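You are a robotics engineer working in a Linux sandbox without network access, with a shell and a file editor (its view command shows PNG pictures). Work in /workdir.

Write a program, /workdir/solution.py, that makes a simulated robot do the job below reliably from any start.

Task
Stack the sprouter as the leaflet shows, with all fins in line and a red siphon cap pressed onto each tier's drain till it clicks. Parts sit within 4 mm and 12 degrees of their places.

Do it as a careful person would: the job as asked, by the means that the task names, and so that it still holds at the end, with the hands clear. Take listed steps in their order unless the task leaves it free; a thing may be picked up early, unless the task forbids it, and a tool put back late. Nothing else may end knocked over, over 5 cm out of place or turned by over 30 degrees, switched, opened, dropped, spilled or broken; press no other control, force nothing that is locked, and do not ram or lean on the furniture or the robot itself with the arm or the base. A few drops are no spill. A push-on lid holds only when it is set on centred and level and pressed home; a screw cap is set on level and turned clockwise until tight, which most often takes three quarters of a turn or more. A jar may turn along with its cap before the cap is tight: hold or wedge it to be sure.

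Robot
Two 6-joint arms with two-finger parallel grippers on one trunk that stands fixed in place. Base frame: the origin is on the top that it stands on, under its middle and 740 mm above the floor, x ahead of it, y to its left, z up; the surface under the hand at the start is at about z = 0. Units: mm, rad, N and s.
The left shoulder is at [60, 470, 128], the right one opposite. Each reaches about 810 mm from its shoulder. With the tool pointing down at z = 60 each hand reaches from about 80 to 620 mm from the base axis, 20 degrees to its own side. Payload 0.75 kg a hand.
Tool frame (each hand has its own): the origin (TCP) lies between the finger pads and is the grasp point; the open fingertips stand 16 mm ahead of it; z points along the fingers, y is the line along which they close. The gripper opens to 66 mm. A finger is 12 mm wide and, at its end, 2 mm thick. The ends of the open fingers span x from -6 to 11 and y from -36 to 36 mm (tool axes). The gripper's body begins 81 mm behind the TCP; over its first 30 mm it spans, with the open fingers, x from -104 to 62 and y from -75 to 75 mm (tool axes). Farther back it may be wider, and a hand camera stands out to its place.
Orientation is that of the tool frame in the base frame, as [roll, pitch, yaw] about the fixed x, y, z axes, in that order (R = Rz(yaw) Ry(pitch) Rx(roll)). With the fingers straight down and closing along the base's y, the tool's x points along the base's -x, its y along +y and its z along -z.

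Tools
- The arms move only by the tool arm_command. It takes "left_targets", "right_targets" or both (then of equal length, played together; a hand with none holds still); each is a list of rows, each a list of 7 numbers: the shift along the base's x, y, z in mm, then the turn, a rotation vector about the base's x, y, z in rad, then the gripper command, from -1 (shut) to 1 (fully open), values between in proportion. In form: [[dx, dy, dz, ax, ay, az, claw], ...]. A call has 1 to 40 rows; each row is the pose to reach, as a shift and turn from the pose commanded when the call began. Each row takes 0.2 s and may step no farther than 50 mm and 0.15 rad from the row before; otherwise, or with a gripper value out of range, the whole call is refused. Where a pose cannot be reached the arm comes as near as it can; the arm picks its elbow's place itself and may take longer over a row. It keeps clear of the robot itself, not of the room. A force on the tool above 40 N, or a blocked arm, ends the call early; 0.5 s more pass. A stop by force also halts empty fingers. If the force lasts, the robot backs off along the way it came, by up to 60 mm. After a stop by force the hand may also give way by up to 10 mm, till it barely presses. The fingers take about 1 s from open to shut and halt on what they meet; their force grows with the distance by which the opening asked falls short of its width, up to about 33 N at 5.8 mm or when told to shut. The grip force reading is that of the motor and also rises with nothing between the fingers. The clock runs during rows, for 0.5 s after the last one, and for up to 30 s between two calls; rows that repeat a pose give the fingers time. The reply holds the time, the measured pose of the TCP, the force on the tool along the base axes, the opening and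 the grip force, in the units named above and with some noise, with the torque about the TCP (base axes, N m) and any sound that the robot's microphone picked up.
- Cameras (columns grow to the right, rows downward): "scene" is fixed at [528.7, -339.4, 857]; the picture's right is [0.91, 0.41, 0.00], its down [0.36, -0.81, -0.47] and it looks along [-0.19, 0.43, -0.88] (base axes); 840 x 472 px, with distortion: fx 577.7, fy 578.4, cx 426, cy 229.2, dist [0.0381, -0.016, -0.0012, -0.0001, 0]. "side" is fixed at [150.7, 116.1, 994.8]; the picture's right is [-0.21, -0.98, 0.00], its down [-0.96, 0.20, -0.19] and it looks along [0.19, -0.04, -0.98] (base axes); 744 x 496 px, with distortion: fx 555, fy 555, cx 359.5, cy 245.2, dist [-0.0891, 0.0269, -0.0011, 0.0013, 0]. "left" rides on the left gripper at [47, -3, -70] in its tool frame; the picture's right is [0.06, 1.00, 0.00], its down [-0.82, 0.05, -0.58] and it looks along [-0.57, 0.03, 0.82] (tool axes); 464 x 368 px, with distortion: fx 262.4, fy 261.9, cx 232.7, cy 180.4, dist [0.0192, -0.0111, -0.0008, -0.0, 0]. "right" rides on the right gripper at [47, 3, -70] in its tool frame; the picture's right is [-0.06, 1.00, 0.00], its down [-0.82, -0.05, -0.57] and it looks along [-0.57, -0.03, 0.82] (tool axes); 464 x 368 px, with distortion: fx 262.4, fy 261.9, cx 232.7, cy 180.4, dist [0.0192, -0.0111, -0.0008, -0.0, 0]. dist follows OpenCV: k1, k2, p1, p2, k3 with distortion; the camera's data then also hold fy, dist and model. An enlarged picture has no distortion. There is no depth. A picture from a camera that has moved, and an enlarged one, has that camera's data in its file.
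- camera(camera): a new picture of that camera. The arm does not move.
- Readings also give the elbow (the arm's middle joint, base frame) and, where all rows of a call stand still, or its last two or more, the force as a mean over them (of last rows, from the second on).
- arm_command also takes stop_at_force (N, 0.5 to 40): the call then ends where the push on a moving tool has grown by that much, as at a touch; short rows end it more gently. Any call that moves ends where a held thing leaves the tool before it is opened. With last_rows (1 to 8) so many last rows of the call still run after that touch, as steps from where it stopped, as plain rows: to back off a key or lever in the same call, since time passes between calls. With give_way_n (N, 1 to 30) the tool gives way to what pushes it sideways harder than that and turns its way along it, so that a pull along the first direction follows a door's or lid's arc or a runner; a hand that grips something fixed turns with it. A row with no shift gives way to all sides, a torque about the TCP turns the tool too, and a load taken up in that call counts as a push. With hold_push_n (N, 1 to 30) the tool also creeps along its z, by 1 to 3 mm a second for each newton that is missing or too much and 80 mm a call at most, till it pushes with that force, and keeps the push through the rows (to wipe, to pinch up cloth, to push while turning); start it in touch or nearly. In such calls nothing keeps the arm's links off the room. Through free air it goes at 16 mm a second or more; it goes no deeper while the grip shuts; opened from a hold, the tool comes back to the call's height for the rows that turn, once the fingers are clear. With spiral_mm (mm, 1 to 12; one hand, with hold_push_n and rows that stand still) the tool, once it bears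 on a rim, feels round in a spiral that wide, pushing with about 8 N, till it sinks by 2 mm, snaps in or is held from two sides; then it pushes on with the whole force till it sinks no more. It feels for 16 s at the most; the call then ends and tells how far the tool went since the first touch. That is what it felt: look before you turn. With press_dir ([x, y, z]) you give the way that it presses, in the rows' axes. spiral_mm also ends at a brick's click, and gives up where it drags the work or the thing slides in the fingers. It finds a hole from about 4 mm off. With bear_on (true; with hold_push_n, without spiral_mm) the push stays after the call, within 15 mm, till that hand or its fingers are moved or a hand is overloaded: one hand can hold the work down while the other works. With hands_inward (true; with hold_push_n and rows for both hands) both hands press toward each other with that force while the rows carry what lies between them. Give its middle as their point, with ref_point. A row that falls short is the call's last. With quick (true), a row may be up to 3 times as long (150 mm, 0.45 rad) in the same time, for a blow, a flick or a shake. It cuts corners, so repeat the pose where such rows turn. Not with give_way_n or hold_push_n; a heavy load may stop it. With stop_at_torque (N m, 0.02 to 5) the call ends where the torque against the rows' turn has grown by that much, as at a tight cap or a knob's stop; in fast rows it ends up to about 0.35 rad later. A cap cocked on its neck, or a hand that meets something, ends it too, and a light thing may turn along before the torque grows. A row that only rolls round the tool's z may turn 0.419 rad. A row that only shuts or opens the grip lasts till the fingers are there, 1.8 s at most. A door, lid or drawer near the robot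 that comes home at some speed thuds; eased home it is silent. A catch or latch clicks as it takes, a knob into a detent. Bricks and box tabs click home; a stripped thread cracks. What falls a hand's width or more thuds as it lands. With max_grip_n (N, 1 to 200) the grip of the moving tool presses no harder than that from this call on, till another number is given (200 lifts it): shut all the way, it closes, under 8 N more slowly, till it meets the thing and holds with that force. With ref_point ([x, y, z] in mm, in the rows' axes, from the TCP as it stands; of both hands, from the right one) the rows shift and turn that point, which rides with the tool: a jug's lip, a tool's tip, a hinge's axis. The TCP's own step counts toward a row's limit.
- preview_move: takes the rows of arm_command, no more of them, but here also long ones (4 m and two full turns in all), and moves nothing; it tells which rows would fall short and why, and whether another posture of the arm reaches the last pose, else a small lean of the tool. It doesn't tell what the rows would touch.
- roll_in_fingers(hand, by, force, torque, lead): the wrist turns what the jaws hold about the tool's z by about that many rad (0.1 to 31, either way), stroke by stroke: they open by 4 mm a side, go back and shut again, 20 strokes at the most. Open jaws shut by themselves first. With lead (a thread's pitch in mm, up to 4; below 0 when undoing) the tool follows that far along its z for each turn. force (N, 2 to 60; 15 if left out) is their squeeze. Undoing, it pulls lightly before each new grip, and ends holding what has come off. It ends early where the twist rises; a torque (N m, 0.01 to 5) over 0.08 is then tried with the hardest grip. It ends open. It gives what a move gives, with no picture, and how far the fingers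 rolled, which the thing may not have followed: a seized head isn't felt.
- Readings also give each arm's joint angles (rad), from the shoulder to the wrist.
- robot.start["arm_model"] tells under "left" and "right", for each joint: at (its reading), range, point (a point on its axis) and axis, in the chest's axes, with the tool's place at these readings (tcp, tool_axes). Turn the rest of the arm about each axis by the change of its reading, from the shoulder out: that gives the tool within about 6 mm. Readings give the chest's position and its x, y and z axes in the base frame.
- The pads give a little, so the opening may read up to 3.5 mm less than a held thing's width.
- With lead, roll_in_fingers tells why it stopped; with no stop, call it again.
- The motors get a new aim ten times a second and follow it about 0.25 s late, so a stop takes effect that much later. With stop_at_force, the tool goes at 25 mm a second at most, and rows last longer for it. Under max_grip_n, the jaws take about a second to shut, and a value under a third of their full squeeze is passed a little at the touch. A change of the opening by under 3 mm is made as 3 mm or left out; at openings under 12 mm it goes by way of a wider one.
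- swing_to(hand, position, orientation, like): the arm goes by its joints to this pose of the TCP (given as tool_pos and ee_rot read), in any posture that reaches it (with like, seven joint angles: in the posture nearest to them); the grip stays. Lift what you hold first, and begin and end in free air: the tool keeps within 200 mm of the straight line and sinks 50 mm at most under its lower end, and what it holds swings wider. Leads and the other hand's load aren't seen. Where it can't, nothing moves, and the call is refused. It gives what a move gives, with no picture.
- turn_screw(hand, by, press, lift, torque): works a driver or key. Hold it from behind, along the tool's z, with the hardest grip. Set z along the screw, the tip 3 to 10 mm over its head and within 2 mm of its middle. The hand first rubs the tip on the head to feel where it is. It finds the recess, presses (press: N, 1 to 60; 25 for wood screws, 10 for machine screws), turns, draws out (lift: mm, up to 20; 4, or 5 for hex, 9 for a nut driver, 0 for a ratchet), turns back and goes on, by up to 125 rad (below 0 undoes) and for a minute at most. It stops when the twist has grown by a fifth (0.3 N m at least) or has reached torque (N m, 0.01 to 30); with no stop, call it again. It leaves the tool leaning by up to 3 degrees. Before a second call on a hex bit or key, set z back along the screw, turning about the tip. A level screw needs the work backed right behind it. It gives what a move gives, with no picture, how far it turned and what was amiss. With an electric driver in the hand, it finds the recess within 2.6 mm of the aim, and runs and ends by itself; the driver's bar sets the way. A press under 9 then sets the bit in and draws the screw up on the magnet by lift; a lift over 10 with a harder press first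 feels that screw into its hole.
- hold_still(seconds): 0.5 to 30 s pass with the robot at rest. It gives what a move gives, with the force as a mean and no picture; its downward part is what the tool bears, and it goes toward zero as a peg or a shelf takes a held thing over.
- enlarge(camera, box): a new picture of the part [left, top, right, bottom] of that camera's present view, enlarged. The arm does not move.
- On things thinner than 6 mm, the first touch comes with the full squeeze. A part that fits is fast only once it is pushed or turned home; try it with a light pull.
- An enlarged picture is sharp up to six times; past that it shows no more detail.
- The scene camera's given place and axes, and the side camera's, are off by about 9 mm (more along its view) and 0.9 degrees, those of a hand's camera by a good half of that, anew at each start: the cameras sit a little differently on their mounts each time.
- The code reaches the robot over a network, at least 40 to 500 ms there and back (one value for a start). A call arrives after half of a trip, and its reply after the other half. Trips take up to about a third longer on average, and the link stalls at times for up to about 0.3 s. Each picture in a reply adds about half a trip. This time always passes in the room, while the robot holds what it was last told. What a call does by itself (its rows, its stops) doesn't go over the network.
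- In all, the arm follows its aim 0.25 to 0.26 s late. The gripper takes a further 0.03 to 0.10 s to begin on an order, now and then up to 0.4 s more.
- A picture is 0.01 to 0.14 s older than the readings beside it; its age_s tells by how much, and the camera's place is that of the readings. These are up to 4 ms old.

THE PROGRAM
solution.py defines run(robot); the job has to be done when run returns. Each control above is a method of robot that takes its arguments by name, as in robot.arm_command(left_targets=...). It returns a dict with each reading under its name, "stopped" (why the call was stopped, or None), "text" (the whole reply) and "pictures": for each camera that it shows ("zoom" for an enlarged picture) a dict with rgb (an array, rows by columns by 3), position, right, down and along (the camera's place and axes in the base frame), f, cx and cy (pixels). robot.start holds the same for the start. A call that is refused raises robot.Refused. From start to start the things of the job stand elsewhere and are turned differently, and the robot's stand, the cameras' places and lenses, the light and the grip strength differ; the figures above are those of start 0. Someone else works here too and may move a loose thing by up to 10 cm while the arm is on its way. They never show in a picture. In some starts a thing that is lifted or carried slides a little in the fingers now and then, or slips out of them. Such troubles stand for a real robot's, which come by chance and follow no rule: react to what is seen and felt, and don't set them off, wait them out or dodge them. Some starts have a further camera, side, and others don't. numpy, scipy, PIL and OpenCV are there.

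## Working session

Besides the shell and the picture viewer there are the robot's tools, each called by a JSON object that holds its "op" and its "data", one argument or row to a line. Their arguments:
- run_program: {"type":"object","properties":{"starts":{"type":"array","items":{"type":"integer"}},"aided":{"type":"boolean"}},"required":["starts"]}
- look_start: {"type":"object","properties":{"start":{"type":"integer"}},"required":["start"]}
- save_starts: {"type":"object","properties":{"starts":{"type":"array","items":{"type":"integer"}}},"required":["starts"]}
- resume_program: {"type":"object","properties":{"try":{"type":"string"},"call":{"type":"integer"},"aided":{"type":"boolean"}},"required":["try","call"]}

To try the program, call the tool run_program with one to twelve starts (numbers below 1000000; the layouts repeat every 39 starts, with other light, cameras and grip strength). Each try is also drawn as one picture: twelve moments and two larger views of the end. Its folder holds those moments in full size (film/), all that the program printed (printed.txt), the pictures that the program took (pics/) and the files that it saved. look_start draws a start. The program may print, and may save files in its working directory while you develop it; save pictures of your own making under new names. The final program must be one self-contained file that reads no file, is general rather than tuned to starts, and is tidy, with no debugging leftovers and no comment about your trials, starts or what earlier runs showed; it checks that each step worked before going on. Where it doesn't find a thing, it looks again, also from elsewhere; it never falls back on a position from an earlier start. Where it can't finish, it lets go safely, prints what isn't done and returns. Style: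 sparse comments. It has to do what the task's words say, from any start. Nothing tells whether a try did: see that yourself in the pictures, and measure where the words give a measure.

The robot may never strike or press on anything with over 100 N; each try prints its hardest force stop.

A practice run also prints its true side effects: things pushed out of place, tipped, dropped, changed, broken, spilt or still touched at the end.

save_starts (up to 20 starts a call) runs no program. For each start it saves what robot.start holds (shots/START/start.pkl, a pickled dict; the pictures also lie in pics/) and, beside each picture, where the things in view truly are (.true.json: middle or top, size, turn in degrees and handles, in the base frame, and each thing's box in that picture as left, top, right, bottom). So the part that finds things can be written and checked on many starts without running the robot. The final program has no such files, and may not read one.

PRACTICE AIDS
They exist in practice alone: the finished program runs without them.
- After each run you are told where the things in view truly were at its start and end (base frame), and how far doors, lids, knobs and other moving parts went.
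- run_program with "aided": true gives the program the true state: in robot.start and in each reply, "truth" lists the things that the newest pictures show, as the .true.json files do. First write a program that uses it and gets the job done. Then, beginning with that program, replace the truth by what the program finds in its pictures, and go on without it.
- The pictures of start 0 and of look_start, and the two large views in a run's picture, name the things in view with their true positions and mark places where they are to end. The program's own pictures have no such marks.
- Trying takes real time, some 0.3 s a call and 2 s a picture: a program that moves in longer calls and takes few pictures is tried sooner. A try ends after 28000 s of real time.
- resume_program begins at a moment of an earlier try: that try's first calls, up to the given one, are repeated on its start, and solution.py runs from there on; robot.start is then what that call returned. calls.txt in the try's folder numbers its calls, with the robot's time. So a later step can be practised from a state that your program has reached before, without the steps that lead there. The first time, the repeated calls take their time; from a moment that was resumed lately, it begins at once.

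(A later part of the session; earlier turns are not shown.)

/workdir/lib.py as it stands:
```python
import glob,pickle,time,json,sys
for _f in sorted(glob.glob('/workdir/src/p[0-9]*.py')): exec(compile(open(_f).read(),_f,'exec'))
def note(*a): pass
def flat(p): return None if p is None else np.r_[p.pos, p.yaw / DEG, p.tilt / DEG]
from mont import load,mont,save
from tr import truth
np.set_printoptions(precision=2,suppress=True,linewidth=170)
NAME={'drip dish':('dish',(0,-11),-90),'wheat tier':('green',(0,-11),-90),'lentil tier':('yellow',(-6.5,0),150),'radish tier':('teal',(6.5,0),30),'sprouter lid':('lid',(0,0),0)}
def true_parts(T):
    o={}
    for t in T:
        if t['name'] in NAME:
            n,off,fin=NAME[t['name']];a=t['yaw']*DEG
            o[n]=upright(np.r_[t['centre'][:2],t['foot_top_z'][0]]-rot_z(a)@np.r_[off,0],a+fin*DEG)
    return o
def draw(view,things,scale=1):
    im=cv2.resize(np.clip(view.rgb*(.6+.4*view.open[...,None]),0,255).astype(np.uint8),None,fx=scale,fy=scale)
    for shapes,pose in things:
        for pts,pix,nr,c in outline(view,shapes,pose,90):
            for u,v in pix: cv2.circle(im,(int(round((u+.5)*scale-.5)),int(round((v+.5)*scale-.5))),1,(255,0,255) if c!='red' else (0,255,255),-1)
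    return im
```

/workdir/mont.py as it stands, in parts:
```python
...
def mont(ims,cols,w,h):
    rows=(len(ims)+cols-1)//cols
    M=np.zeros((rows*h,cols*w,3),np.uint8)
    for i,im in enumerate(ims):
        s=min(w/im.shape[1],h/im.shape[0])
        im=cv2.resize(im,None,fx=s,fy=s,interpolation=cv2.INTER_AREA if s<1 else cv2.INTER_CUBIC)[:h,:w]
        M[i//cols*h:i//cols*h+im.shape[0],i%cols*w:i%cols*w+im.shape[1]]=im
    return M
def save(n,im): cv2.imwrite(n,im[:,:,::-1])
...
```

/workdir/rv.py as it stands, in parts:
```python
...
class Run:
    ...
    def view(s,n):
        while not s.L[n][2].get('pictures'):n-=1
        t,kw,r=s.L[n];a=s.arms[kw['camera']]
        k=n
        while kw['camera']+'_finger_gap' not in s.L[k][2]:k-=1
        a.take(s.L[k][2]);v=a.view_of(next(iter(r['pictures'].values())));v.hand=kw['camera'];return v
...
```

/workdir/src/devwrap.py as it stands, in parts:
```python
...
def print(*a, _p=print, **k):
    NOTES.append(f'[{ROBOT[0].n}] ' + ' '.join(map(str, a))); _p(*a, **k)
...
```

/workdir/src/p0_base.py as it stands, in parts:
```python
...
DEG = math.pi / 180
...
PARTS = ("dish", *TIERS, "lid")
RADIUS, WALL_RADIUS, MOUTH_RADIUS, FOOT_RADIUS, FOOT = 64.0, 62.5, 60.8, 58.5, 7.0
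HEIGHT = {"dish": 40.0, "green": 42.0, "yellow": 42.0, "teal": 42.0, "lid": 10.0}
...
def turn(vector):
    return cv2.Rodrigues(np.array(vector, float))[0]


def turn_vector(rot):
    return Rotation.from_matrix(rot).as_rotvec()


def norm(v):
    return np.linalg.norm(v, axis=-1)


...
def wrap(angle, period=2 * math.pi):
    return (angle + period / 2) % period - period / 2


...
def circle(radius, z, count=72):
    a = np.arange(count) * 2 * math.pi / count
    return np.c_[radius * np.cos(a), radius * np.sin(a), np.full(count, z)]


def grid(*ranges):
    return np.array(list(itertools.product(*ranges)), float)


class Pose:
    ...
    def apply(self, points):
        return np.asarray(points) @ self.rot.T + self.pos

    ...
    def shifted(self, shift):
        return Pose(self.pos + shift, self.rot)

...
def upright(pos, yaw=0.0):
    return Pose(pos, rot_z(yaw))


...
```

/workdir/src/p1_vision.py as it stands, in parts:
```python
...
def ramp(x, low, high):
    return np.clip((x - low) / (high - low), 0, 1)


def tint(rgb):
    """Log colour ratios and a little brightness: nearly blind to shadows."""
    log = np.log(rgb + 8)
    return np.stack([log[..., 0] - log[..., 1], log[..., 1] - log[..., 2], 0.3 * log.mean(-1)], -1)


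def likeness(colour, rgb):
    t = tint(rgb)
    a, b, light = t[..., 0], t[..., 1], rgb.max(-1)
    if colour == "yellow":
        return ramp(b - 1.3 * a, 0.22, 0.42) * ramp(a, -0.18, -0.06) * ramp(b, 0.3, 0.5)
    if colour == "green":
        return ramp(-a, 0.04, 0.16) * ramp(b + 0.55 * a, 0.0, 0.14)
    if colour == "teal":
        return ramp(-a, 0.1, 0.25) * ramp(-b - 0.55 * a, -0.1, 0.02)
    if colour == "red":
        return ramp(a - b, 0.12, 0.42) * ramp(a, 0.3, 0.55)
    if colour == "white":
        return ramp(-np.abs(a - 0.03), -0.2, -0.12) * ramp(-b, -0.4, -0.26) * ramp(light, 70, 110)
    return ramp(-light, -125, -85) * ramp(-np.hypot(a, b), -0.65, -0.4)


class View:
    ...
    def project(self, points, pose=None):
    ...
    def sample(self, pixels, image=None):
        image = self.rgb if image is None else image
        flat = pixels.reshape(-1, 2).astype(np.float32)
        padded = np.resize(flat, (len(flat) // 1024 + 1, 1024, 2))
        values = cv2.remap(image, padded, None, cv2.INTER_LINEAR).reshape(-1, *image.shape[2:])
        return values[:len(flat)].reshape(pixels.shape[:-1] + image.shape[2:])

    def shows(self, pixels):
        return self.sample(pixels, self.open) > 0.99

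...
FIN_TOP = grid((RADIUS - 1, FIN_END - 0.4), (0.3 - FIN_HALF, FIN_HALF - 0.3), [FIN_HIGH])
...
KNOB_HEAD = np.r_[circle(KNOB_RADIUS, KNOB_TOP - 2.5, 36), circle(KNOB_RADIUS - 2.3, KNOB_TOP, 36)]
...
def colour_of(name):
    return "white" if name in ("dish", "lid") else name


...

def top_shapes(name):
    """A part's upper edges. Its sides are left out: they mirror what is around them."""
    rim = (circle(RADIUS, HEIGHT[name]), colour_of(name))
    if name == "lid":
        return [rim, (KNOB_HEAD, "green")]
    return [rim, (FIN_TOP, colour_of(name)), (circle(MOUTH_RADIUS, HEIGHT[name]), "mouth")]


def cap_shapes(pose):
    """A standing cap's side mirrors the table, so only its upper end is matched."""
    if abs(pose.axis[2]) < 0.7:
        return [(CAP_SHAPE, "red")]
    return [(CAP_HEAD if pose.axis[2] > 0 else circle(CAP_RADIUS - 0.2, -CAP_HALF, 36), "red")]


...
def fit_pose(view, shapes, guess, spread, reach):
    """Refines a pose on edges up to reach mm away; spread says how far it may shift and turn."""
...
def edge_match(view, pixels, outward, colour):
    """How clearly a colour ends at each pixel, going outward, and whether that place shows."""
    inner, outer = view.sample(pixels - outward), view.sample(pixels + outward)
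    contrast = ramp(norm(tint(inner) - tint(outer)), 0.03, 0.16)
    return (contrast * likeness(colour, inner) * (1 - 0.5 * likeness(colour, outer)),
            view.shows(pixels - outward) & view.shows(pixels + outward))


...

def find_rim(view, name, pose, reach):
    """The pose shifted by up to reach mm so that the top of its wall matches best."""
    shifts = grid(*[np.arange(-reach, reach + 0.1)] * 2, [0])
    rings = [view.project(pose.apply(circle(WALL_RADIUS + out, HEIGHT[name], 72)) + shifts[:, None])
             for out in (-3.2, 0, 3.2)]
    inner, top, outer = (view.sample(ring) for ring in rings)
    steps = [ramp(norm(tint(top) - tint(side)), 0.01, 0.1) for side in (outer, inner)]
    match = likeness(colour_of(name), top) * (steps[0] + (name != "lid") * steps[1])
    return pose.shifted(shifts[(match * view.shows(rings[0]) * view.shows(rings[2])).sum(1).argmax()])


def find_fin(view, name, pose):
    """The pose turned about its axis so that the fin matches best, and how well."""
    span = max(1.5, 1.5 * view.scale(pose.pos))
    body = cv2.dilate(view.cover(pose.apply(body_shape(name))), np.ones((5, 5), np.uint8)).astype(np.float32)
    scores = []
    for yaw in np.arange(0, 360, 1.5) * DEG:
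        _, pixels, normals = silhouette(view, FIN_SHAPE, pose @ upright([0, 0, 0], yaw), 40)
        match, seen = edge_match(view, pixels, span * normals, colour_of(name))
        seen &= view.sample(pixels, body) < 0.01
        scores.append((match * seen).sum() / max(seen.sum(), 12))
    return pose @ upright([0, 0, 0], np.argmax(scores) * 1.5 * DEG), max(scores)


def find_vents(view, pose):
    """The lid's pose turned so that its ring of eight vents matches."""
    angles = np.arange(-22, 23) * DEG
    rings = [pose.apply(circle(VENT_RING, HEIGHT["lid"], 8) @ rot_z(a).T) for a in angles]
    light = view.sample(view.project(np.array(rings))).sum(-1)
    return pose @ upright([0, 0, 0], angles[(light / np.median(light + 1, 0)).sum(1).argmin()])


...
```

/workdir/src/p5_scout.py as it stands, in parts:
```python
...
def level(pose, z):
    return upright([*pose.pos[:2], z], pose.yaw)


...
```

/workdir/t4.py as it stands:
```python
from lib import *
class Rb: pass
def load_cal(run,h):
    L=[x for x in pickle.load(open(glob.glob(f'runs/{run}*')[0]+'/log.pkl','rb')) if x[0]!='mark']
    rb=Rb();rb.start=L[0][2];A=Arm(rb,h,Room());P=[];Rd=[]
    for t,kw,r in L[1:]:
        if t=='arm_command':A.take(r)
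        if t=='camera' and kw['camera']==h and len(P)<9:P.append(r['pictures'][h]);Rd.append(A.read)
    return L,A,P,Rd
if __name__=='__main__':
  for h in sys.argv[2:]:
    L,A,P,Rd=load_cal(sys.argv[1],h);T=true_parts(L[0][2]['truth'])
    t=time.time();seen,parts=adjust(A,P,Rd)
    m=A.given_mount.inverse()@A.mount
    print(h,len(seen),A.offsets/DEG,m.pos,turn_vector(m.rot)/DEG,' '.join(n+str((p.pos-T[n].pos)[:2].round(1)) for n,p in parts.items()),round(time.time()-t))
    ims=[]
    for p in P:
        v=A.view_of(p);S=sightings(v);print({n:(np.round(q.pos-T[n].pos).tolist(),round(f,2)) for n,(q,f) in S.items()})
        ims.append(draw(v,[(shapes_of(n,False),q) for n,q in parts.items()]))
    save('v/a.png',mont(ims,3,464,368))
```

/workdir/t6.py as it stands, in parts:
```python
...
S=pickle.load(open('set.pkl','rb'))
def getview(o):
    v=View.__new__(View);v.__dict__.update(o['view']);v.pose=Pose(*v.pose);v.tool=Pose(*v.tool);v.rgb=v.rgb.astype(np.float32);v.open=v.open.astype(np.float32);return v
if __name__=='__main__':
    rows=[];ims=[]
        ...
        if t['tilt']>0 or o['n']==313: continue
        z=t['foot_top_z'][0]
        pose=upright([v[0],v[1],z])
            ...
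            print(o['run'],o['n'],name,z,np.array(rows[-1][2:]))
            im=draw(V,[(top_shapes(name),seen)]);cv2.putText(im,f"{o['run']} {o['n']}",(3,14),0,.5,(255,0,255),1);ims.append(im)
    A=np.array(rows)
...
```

View /workdir/v/a.png

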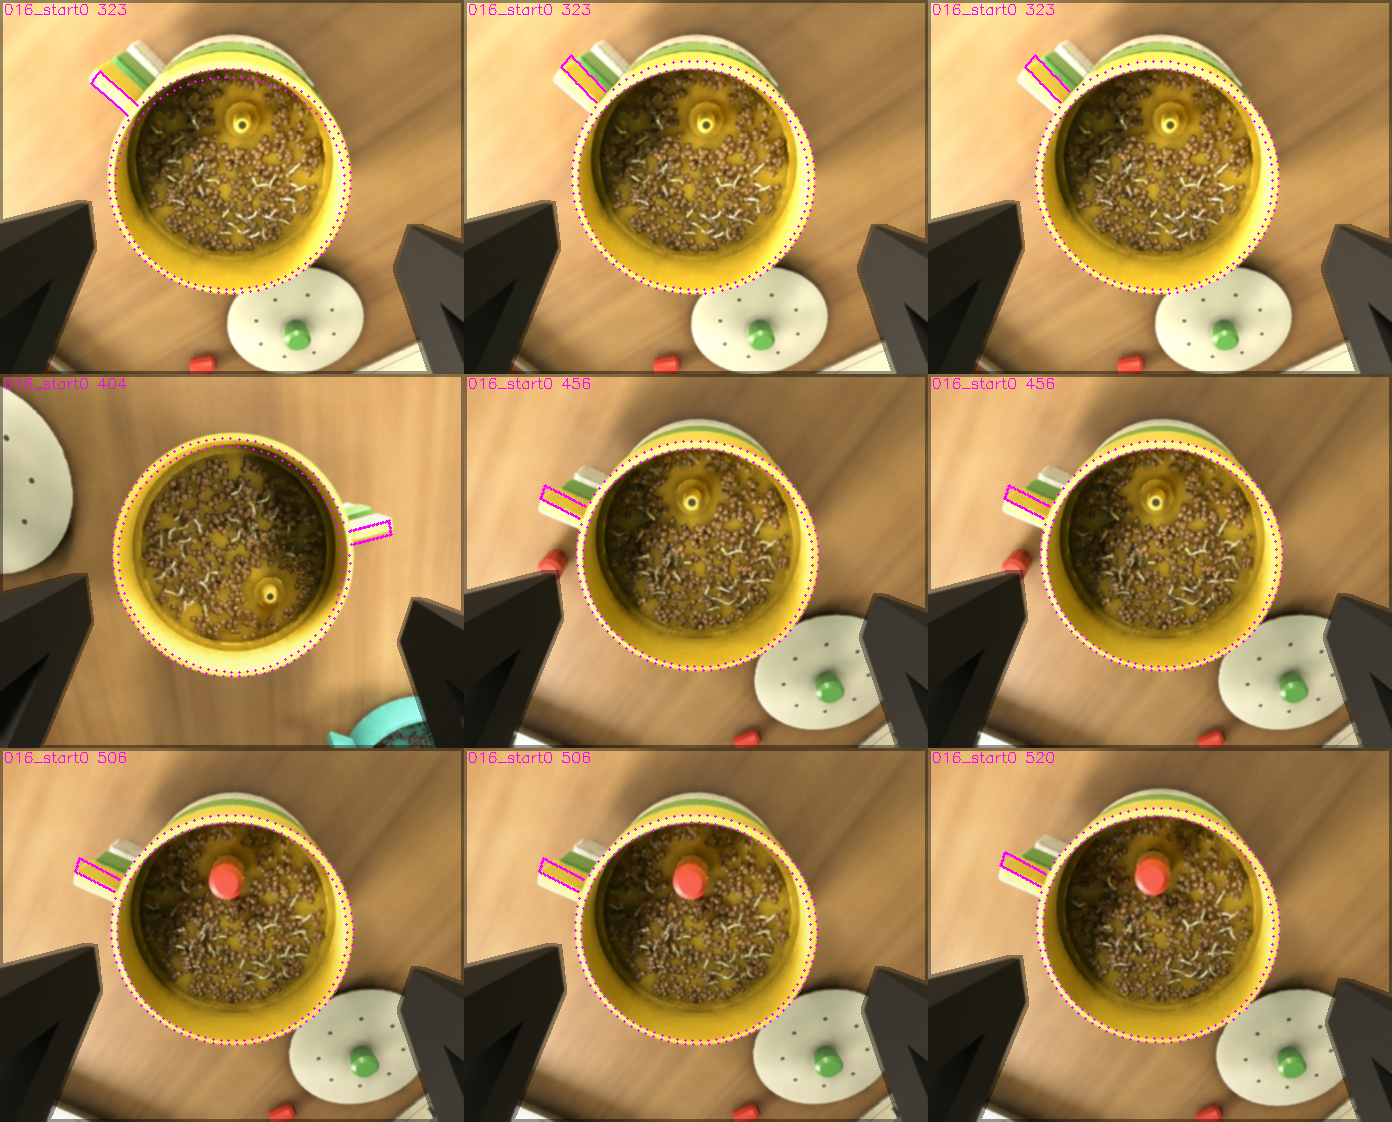

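```bash
cd /workdir && python3 - <<'EOF'
p='src/p1_vision.py'; s=open(p).read()
s=s.replace('''def likeness(colour, rgb):
    t = tint(rgb)
''','''def likeness(colour, rgb):
    if colour.startswith("lit "):
        return np.maximum(likeness(colour[4:], rgb), ramp(rgb[..., :2].min(-1), 232, 248))
    t = tint(rgb)
''')
old=s[s.index('def top_shapes(name):'):s.index('def cap_shapes(pose):')]
new='''def top_shapes(name, fin=True):
    """A part's upper edges, which may be washed out. Its sides are left out: they mirror what is around them."""
    colour = "lit " + colour_of(name)
    rim = (circle(RADIUS, HEIGHT[name]), colour)
    if name == "lid":
        return [rim, (KNOB_HEAD, "green")]
    return [rim, (circle(MOUTH_RADIUS, HEIGHT[name]), "mouth")] + fin * [(FIN_TOP, colour)]


'''
s=s.replace(old,new)
old=s[s.index('def find_rim(view'):s.index('def find_fin(view')]
new='''def find_rim(view, name, pose, reach):
    """The pose shifted by up to reach mm and tilted so that its rim matches best, and how well."""
    shifts = grid(*[np.arange(-reach, reach + 0.1)] * 2, [0])
    rings = [view.project(pose.apply(circle(WALL_RADIUS + out, HEIGHT[name])) + shifts[:, None])
             for out in (-3.2, 0, 3.2)]
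    inner, top, outer = (view.sample(ring) for ring in rings)
    steps = [ramp(norm(tint(top) - tint(side)), 0.01, 0.1) for side in (outer, inner)]
    match = likeness("lit " + colour_of(name), top) * (steps[0] + (name != "lid") * steps[1])
    pose = pose.shifted(shifts[(match * view.shows(rings[0]) * view.shows(rings[2])).sum(1).argmax()])
    return max((fit_pose(view, top_shapes(name, False), pose.shifted(shift), [3, 3, 4, 0.06, 0.06, 0], 3)
                for shift in [0, *circle(2.2, 0, 5)]), key=lambda found: found[1])


'''
s=s.replace(old,new)
s=s.replace('edge_match(view, pixels, span * normals, colour_of(name))','edge_match(view, pixels, span * normals, "lit " + colour_of(name))')
open(p,'w').write(s)
EOF
sed -i 's/shapes_of(n,False)/body_shapes(n)/' t4.py
cat > t7.py <<'EOF'
from t6 import *
import multiprocessing as mp
def one(i):
    o=S[i];rng=np.random.default_rng(i);rows=[]
    if o['tag']!='inspect':return []
    name=o['name'];V=getview(o);t=o['truth'];tp=true_parts([t])[name];v=o['vals']
    if t['tilt']>0 or o['n']==313 or (name=='lid' and i%6) or (name=='teal' and o['n']>800 and i%3): return []
    z=t['foot_top_z'][0]
    ref=None
    for k in range(2):
        g=upright([v[0],v[1],z]).shifted(rng.uniform(-9,9,3)*[1,1,.2]*(k>0))
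        t0=time.time()
        pose,fit0=find_rim(V,name,g,16);swing=.05*(name!='lid')
        pose,fin=(find_vents(V,pose),1) if name=='lid' else find_fin(V,name,pose)
        seen,fit=fit_pose(V,top_shapes(name),pose,[1,1,2,.03,.03,swing],2)
        yaw=wrap(seen.yaw-tp.yaw,math.pi/4 if name=='lid' else 2*math.pi)/DEG
        ref=ref or seen
        rows.append((i,PARTS.index(name),z>0,seen.pos[2]-z,seen.tilt/DEG,yaw,fit0,fit,fin,seen.pos[2]-z+64*seen.tilt,norm(ref.pos-seen.pos),time.time()-t0,*seen.pos,*turn_vector(seen.rot)))
    return rows
if __name__=='__main__':
    with mp.Pool(2) as p: A=np.array(sum(p.map(one,range(len(S))),[]))
    ims=[];last=-1
    for r in A:
        o=S[int(r[0])]
        if r[0]!=last and (r[4]>1.5 or abs(r[3])>1.8 or (abs(r[5])>2.5 and r[1]<4) or r[7]<.55 or r[10]>1 or r[8]<.3):
            last=r[0]
            if len(ims)<16:print(o['run'],o['n'],o['name'],r[2:11])
            im=draw(getview(o),[(top_shapes(o['name']),Pose(r[12:15],turn(r[15:18])))]);cv2.putText(im,f"{o['run']} {o['n']}",(3,14),0,.5,(255,0,255),1);ims.append(im)
    print(len(ims),'odd')
    for k in range(5):
        for s in (0,1):
            B=A[(A[:,1]==k)&(A[:,2]==s)]
            if len(B):print(PARTS[k],s,len(B),'mean',B[:,3:12].mean(0),'min',B[:,[6,7,8]].min(0),'max',B[:,[4,9,10]].max(0),'yawsd',B[:,5].std().round(2))
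    if ims:save('v/a.png',mont(ims[:6],3,464,374))
EOF
python3 t7.py
```

```text
016_start1 344 yellow [0.   0.83 0.38 1.3  0.84 0.83 0.08 1.26 0.  ]
016_start4 1244 teal [ 1.   -0.52  0.61  0.02  0.91  0.88  0.28  0.16  0.  ]
016_start14 199 green [ 1.   -0.26  0.15 -0.71  0.92  0.9   0.17 -0.09  0.  ]
016_start14 259 yellow [ 0.   -0.4   1.84  1.15  0.82  0.8   0.93  1.66  0.  ]
4 odd
dish 0 20 mean [-0.3   0.46  0.81  0.7   0.66  0.86  0.21  0.    0.33] min [0.6  0.57 0.55] max [0.98 0.55 0.01] yawsd 0.95
green 0 20 mean [-0.33  0.34  0.29  0.87  0.85  0.93  0.04  0.    0.31] min [0.81 0.74 0.64] max [0.48 0.96 0.03] yawsd 0.52
green 1 64 mean [-0.09  0.32  0.03  0.87  0.82  0.8   0.27  0.01  0.33] min [0.73 0.71 0.17] max [0.68 1.06 0.03] yawsd 0.69
yellow 0 32 mean [0.23 0.54 0.64 0.82 0.79 0.82 0.83 0.01 0.35] min [0.72 0.68 0.08] max [1.86 1.96 0.04] yawsd 0.38
yellow 1 70 mean [ 0.33  0.36 -0.01  0.89  0.82  0.88  0.72  0.01  0.34] min [0.8  0.74 0.5 ] max [0.98 1.61 0.03] yawsd 0.79
teal 0 22 mean [-0.29  0.45  0.32  0.88  0.82  0.79  0.22  0.    0.33] min [0.83 0.76 0.35] max [0.88 0.67 0.02] yawsd 0.52
teal 1 64 mean [0.09 0.34 0.03 0.86 0.79 0.73 0.47 0.01 0.33] min [0.76 0.69 0.28] max [0.71 1.57 0.05] yawsd 0.42
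lid 0 22 mean [-0.31  0.21  0.45  0.94  0.94  1.   -0.08  0.    0.19] min [0.92 0.91 1.  ] max [0.41 0.33 0.01] yawsd 0.66
```

View /workdir/v/a.png

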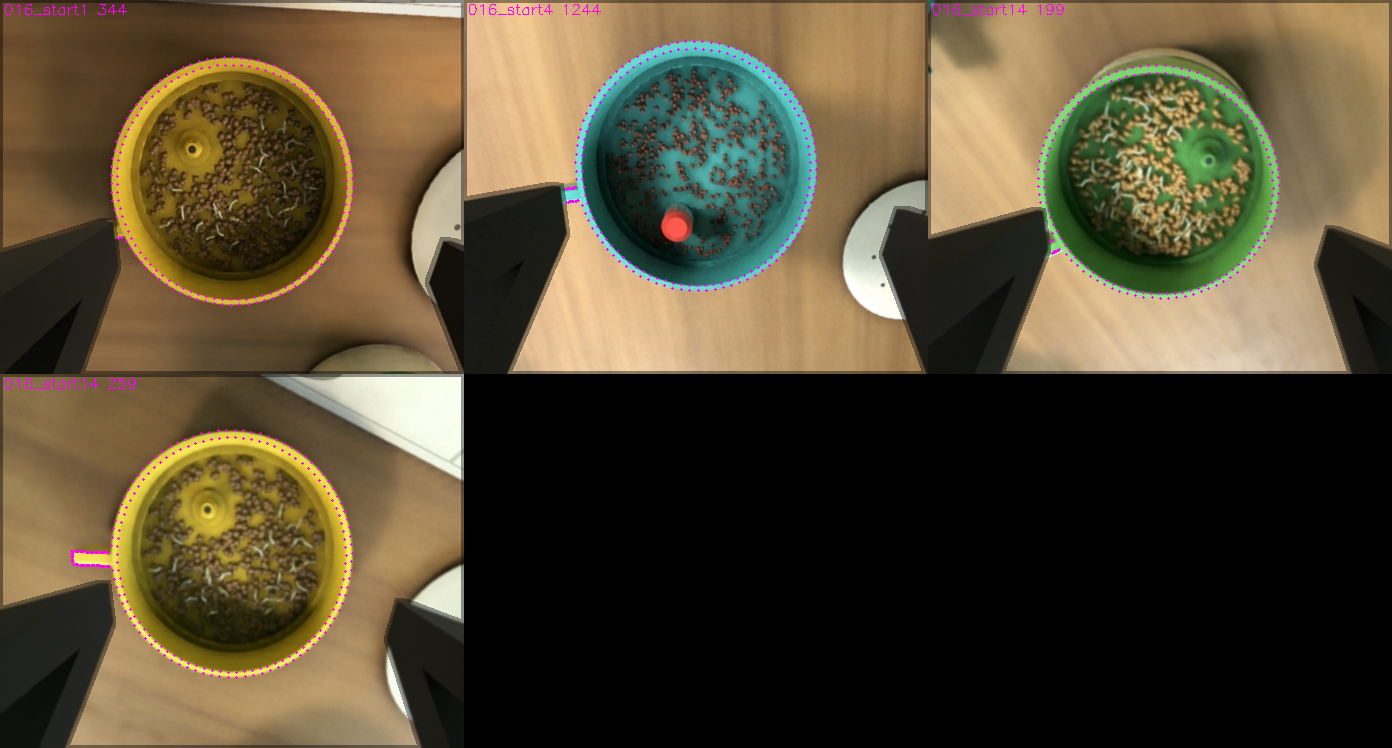

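```bash
cd /workdir && cat > t8.py <<'EOF'
from t6 import *
last={};rows=[];ims=[]
for o in sorted(S,key=lambda o:(o['run'],o['n'])):
    name=o['name'];v=o['vals'];V=getview(o)
    if o['tag']=='inspect':
        z=o['truth']['foot_top_z'][0]
        if name=='lid' and (o['run'],name) in last: continue
        pose,fit0=find_rim(V,name,upright([v[0],v[1],z]),8)
        pose=(find_vents(V,pose) if name=='lid' else find_fin(V,name,pose)[0])
        last[o['run'],name]=fit_pose(V,top_shapes(name),level(pose,z),[2,2,0,0,0,.05],2)[0];continue
    if (o['run'],name) not in last: continue
    p=last[o['run'],name]
    a,fa=fit_pose(V,top_shapes(name),p,[2,2,.3,0,0,0],2.5)
    b,fb=fit_pose(V,top_shapes(name),p.shifted([12,5,0]),[2,2,.3,0,0,0],2.5)
    c,fc=fit_pose(V,top_shapes(name),p.shifted([-5,-25,0]),[2,2,.3,0,0,0],2.5)
    if name=='lid' and o['n']%4: continue
    print(o['run'][4:],o['n'],name,(a.pos-p.pos).round(1),round(fa,2),'| off',round(fb,2),round(norm(b.pos-p.pos-[12,5,0]),1),round(fc,2),round(norm(c.pos-p.pos-[-5,-25,0]),1))
    if fa<.6: ims.append(draw(V,[(top_shapes(name),a)]))
if ims:save('v/a.png',mont(ims[:6],3,464,368))
EOF
python3 t8.py; cat t4.py; head -8 runs/016_start5/notes.txt | cut -c1-200
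```

```text
start0 62 green [-0.2 -0.  -0.8] 0.71 | off 0.36 0.8 0.0 0.0
start0 248 yellow [ 0.3  0.1 -0.1] 0.65 | off 0.28 0.8 0.0 0.0
start0 282 yellow [ 0.1  0.  -0.1] 0.71 | off 0.24 0.8 0.0 0.0
start0 331 yellow [-0.   1.3 -0.4] 0.81 | off 0.34 0.7 0.3 0.8
start0 340 yellow [ 0.   0.1 -0. ] 0.72 | off 0.21 0.6 0.24 1.6
start0 373 yellow [-0.1 -0.2  0.3] 0.69 | off 0.21 0.6 0.18 3.3
start0 510 teal [ 0.9 -1.4  0. ] 0.31 | off 0.23 1.8 0.0 0.0
start0 525 teal [-0.   0.4 -0.4] 0.57 | off 0.22 2.2 0.0 0.0
start0 567 teal [0.2 0.9 0. ] 0.43 | off 0.16 0.3 0.0 0.0
start0 602 teal [-0.2  0.7  0. ] 0.9 | off 0.28 5.0 0.14 1.3
start0 652 teal [-0.4  0.2 -0.4] 0.82 | off 0.4 4.5 0.13 0.7
start0 832 lid [ 0.  -0.5 -0.5] 1.0 | off 0.0 0.0 0.0 0.0
start0 908 lid [-1.   0.6 -0.6] 1.0 | off 0.0 0.0 0.0 0.0
start0 932 lid [ 2.5  3.6 -0.7] 1.0 | off 0.1 4.4 0.0 0.0
start0 1076 lid [0. 0. 0.] 0.0 | off 1.0 6.2 0.0 0.0
start0 1124 lid [ 0.9  0.8 -0.1] 0.07 | off 0.0 0.0 0.07 1.0
start0 1144 lid [0. 0. 0.] 0.0 | off 0.0 0.0 0.0 0.0
start1 63 green [-0.3  0.1 -0.7] 0.82 | off 0.16 1.6 0.29 0.6
start1 127 green [-0.4 -0.4 -0.9] 0.8 | off 0.18 2.4 0.27 1.4
start1 354 yellow [ 0.5 -0.1  0.1] 0.88 | off 0.24 5.2 0.0 0.0
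start1 400 yellow [0.  0.3 0.5] 0.68 | off 0.22 0.9 0.13 0.5
start1 435 yellow [ 0.2 -0.   0. ] 0.89 | off 0.36 1.1 0.1 0.1
start1 649 teal [ 0.8  0.  -0.2] 0.62 | off 0.0 0.0 0.39 2.2
start1 844 lid [ 0.4 -0.7 -1.1] 0.92 | off 0.0 0.0 0.0 0.0
start1 868 lid [-1.6  0.9 -1.1] 0.96 | off 0.0 0.0 0.0 0.0
start1 912 lid [-1.6  1.  -1.1] 0.92 | off 0.0 0.0 0.0 0.0
start1 948 lid [-0.7  1.6 -1.2] 0.93 | off 0.0 0.0 0.0 0.0
start1 968 lid [ 0.7 -0.1 -0.1] 0.2 | off 0.0 0.0 0.0 0.0
start14 63 green [-0.7 -0.   0.4] 0.83 | off 0.08 1.0 0.38 1.1
start14 267 yellow [-0.   0.1  0. ] 0.71 | off 0.18 2.1 0.0 0.0
start14 419 teal [-0.3  0.1 -0. ] 0.67 | off 0.1 0.3 0.0 0.0
start15 60 green [-0.2  0.1  0.1] 0.82 | off 0.25 0.6 0.33 3.5
start15 244 yellow [ 0.  -0.1 -0. ] 0.79 | off 0.23 1.5 0.35 2.0
start15 439 teal [-0.6  0.1 -0. ] 0.96 | off 0.31 1.3 0.13 0.3
start4 69 green [-0.6  0.2 -0. ] 0.75 | off 0.0 0.0 0.0 0.0
start4 130 green [-1.   0.1  0. ] 0.72 | off 0.0 0.0 0.21 1.0
start4 174 green [-0.7  0.2 -0.4] 0.89 | off 0.33 0.4 0.0 0.0
start4 211 green [-0.8 -0.2 -0.4] 0.78 | off 0.0 0.0 0.12 0.5
start4 352 yellow [0.2 0.4 0. ] 0.84 | off 0.4 1.5 0.0 0.0
start4 556 teal [-0.4  0.4 -0. ] 0.93 | off 0.0 0.0 0.0 0.0
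start4 599 teal [-0.3  0.7 -0. ] 0.87 | off 0.0 0.0 0.33 2.2
start4 640 teal [-0.4  0.4 -0.3] 0.72 | off 0.21 1.3 0.19 0.8
start4 682 teal [-0.2 -0.2 -0.1] 0.8 | off 0.0 0.0 0.0 0.0
start4 892 lid [ 0.2  0.  -1. ] 0.85 | off 0.0 0.0 0.0 0.0
start4 1112 lid [ 1.7  0.6 -0.9] 0.89 | off 0.0 0.0 0.0 0.0
start4 1164 lid [ 1.3  0.7 -0.1] 0.19 | off 0.96 8.3 0.0 0.0
start4 1252 lid [ 3.  -2.5 -1.1] 0.98 | off 0.0 0.0 0.08 0.5
start5 64 green [ 0.2  0.1 -0.3] 0.85 | off 0.14 2.1 0.18 0.8
start5 251 yellow [-0.2  0.2 -0. ] 0.88 | off 0.25 1.0 0.0 0.0
start5 290 yellow [-0.7  1.8  0.4] 0.63 | off 0.36 0.8 0.09 0.5
start5 330 yellow [-0.3  0.6 -0.1] 0.91 | off 0.35 1.5 0.1 0.4
start5 394 yellow [-0.5  0.2 -0.8] 0.85 | off 0.32 3.1 0.22 2.0
start5 432 yellow [-0.3  0.4 -0.4] 0.85 | off 0.35 3.2 0.12 2.0
start5 477 yellow [-0.   0.1 -0.2] 0.65 | off 0.26 1.5 0.1 0.4
start5 513 yellow [-0.3  0.1 -0.3] 0.71 | off 0.29 3.5 0.11 1.3
start5 558 yellow [-0.  0.  0.] 0.9 | off 0.0 0.0 0.25 0.4
start5 598 yellow [-0.3  0.5 -0.2] 0.66 | off 0.0 0.0 0.26 2.8
start5 662 yellow [ 0.2  0.2 -0.1] 0.67 | off 0.0 0.0 0.19 1.7
start5 900 teal [-0.4  0.2 -0. ] 0.87 | off 0.18 0.7 0.0 0.0
start5 960 teal [-0.4  0.  -0. ] 0.63 | off 0.16 1.2 0.0 0.0
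start5 1252 lid [ 1.1  0.9 -0.9] 0.99 | off 0.06 4.3 0.0 0.0
start5 1276 lid [ 1.8  0.9 -0.6] 1.0 | off 0.05 4.2 0.0 0.0
start5 1392 lid [ 1.1  2.3 -0.6] 0.91 | off 0.0 0.0 0.0 0.0
start5 1412 lid [ 1.1  2.2 -0.8] 0.91 | off 0.0 0.0 0.0 0.0
from lib import *
class Rb: pass
def load_cal(run,h):
    L=[x for x in pickle.load(open(glob.glob(f'runs/{run}*')[0]+'/log.pkl','rb')) if x[0]!='mark']
    rb=Rb();rb.start=L[0][2];A=Arm(rb,h,Room());P=[];Rd=[]
    for t,kw,r in L[1:]:
        if t=='arm_command':A.take(r)
        if t=='camera' and kw['camera']==h and len(P)<9:P.append(r['pictures'][h]);Rd.append(A.read)
    return L,A,P,Rd
if __name__=='__main__':
  for h in sys.argv[2:]:
    L,A,P,Rd=load_cal(sys.argv[1],h);T=true_parts(L[0][2]['truth'])
    t=time.time();seen,parts=adjust(A,P,Rd)
    m=A.given_mount.inverse()@A.mount
    print(h,len(seen),A.offsets/DEG,m.pos,turn_vector(m.rot)/DEG,' '.join(n+str((p.pos-T[n].pos)[:2].round(1)) for n,p in parts.items()),round(time.time()-t))
    ims=[]
    for p in P:
        v=A.view_of(p);S=sightings(v);print({n:(np.round(q.pos-T[n].pos).tolist(),round(f,2)) for n,(q,f) in S.items()})
        ims.append(draw(v,[(body_shapes(n),q) for n,q in parts.items()]))
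    save('v/a.png',mont(ims,3,464,368))
[26] calibrated right 9 [-1.  -0.4  0.1  3.7 -0.   1.9] ['green', 'yellow', 'dish', 'lid', 'teal']
[50] calibrated left 9 [ 0.6 -0.1 -0.  -0.7 -1.6  1.9] ['dish', 'green', 'lid', 'teal', 'yellow']
[50] tied [-0.7 -0.3] [  -1.8    2.4 -264.3 -254.4    0.4    1.4   -0.6   -0.2    2.4    0.9]
[50] leaflet [580. 103.   0.   0.   0.] 0.52
[50] cap spot [336.3  -7.3   9. ] 14
[50] cap spot [446.6 320.2   9. ] 8
[50] cap spot [ 530.9 -115.     9. ] 7
[56] inspect green [221.6 -64.7  -0.3 179.    0.5] 0.99 1.0
```

```bash
cd /workdir && python3 - <<'EOF'
p='src/p1_vision.py'; s=open(p).read()
s=s.replace('''    if colour == "white":
        middle =''','''    if colour == "yellow":
        # Washed-out green passes for yellow, but never all over.
        wall = view.sample(view.project(centres[:, None] + circle(WALL_RADIUS - 4, top - 16, 16)))
        score *= 1 - ramp(likeness("green", wall).mean(1), 0.1, 0.3)
    if colour == "white":
        middle =''')
open(p,'w').write(s)
EOF
python3 t4.py 016_start5 right left | cut -c1-260
```

```text
right 9 [-1.27 -0.44  0.03  3.68 -0.03  1.9 ] [ 7.74 -1.1  -8.81] [-0.31 -0.08  0.57] green[2.  2.8] dish[1.8 2.2] lid[1.8 1.8] yellow[2.6 3.5] teal[1.7 1.6] 12
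{'green': ([1.0, 2.0, -6.0], np.float64(0.8))}
{'dish': ([2.0, 2.0, -0.0], np.float64(1.0)), 'green': ([2.0, 3.0, -0.0], np.float64(0.89)), 'lid': ([2.0, 2.0, 1.0], np.float64(1.0))}
{'dish': ([2.0, 2.0, 1.0], np.float64(0.94)), 'green': ([0.0, 3.0, -4.0], np.float64(0.84)), 'yellow': ([1.0, -0.0, 3.0], np.float64(1.0)), 'teal': ([-0.0, 4.0, -2.0], np.float64(0.88)), 'lid': ([2.0, 1.0, 0.0], np.float64(1.0))}
{'dish': ([2.0, 2.0, 0.0], np.float64(0.86)), 'green': ([2.0, 3.0, -0.0], np.float64(0.87)), 'teal': ([0.0, 6.0, -2.0], np.float64(0.9)), 'lid': ([2.0, 1.0, 2.0], np.float64(1.0))}
{'dish': ([2.0, 2.0, -0.0], np.float64(0.65)), 'green': ([2.0, 2.0, 0.0], np.float64(0.97)), 'teal': ([2.0, 2.0, -1.0], np.float64(0.93))}
{'dish': ([2.0, 3.0, -0.0], np.float64(0.91)), 'teal': ([2.0, 3.0, -1.0], np.float64(1.0))}
{'dish': ([2.0, 1.0, 1.0], np.float64(0.99)), 'green': ([2.0, 3.0, -0.0], np.float64(0.96)), 'yellow': ([-1.0, -1.0, 2.0], np.float64(0.75)), 'lid': ([3.0, 2.0, 1.0], np.float64(1.0))}
{'dish': ([2.0, 2.0, 1.0], np.float64(0.53)), 'green': ([2.0, 3.0, -0.0], np.float64(0.98)), 'lid': ([1.0, 1.0, 1.0], np.float64(0.71))}
{'dish': ([2.0, 2.0, 0.0], np.float64(0.96)), 'green': ([2.0, 1.0, -9.0], np.float64(0.86)), 'lid': ([1.0, 2.0, 1.0], np.float64(0.69))}
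left 9 [ 0.59 -0.11 -0.03 -0.68 -1.61  1.91] [ 1.81 -0.44  0.51] [-0.17 -0.09  0.22] dish[8.3 0.1] green[10.3 -0. ] lid[9.1 0.9] teal[ 6.8 -0. ] yellow[7.6 2.1] 11
{'dish': ([8.0, -0.0, 0.0], np.float64(0.96)), 'green': ([10.0, -0.0, -0.0], np.float64(0.99))}
{'dish': ([8.0, 1.0, -0.0], np.float64(0.87)), 'yellow': ([8.0, 2.0, 3.0], np.float64(0.96)), 'teal': ([8.0, -1.0, 1.0], np.float64(0.92))}
{'teal': ([7.0, -0.0, 0.0], np.float64(0.96))}
{'dish': ([8.0, 0.0, 1.0], np.float64(0.96)), 'green': ([11.0, -2.0, -4.0], np.float64(0.83)), 'lid': ([14.0, -3.0, -3.0], np.float64(1.0))}
{'yellow': ([7.0, 3.0, 3.0], np.float64(0.8)), 'lid': ([11.0, -1.0, -2.0], np.float64(0.95))}
{'dish': ([8.0, -0.0, 1.0], np.float64(0.9)), 'green': ([10.0, -0.0, 0.0], np.float64(0.78))}
{'dish': ([9.0, 1.0, 1.0], np.float64(0.84)), 'green': ([4.0, -6.0, -6.0], np.float64(0.75)), 'yellow': ([6.0, 2.0, -5.0], np.float64(0.68)), 'lid': ([9.0, 1.0, -1.0], np.float64(0.94))}
{'dish': ([8.0, 1.0, 0.0], np.float64(0.77)), 'green': ([11.0, 3.0, -2.0], np.float64(0.63)), 'yellow': ([8.0, 5.0, 1.0], np.float64(0.69)), 'teal': ([6.0, -3.0, -8.0], np.float64(0.78))}
{'dish': ([8.0, 0.0, 0.0], np.float64(0.96)), 'green': ([10.0, -0.0, -1.0], np.float64(0.88))}
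```

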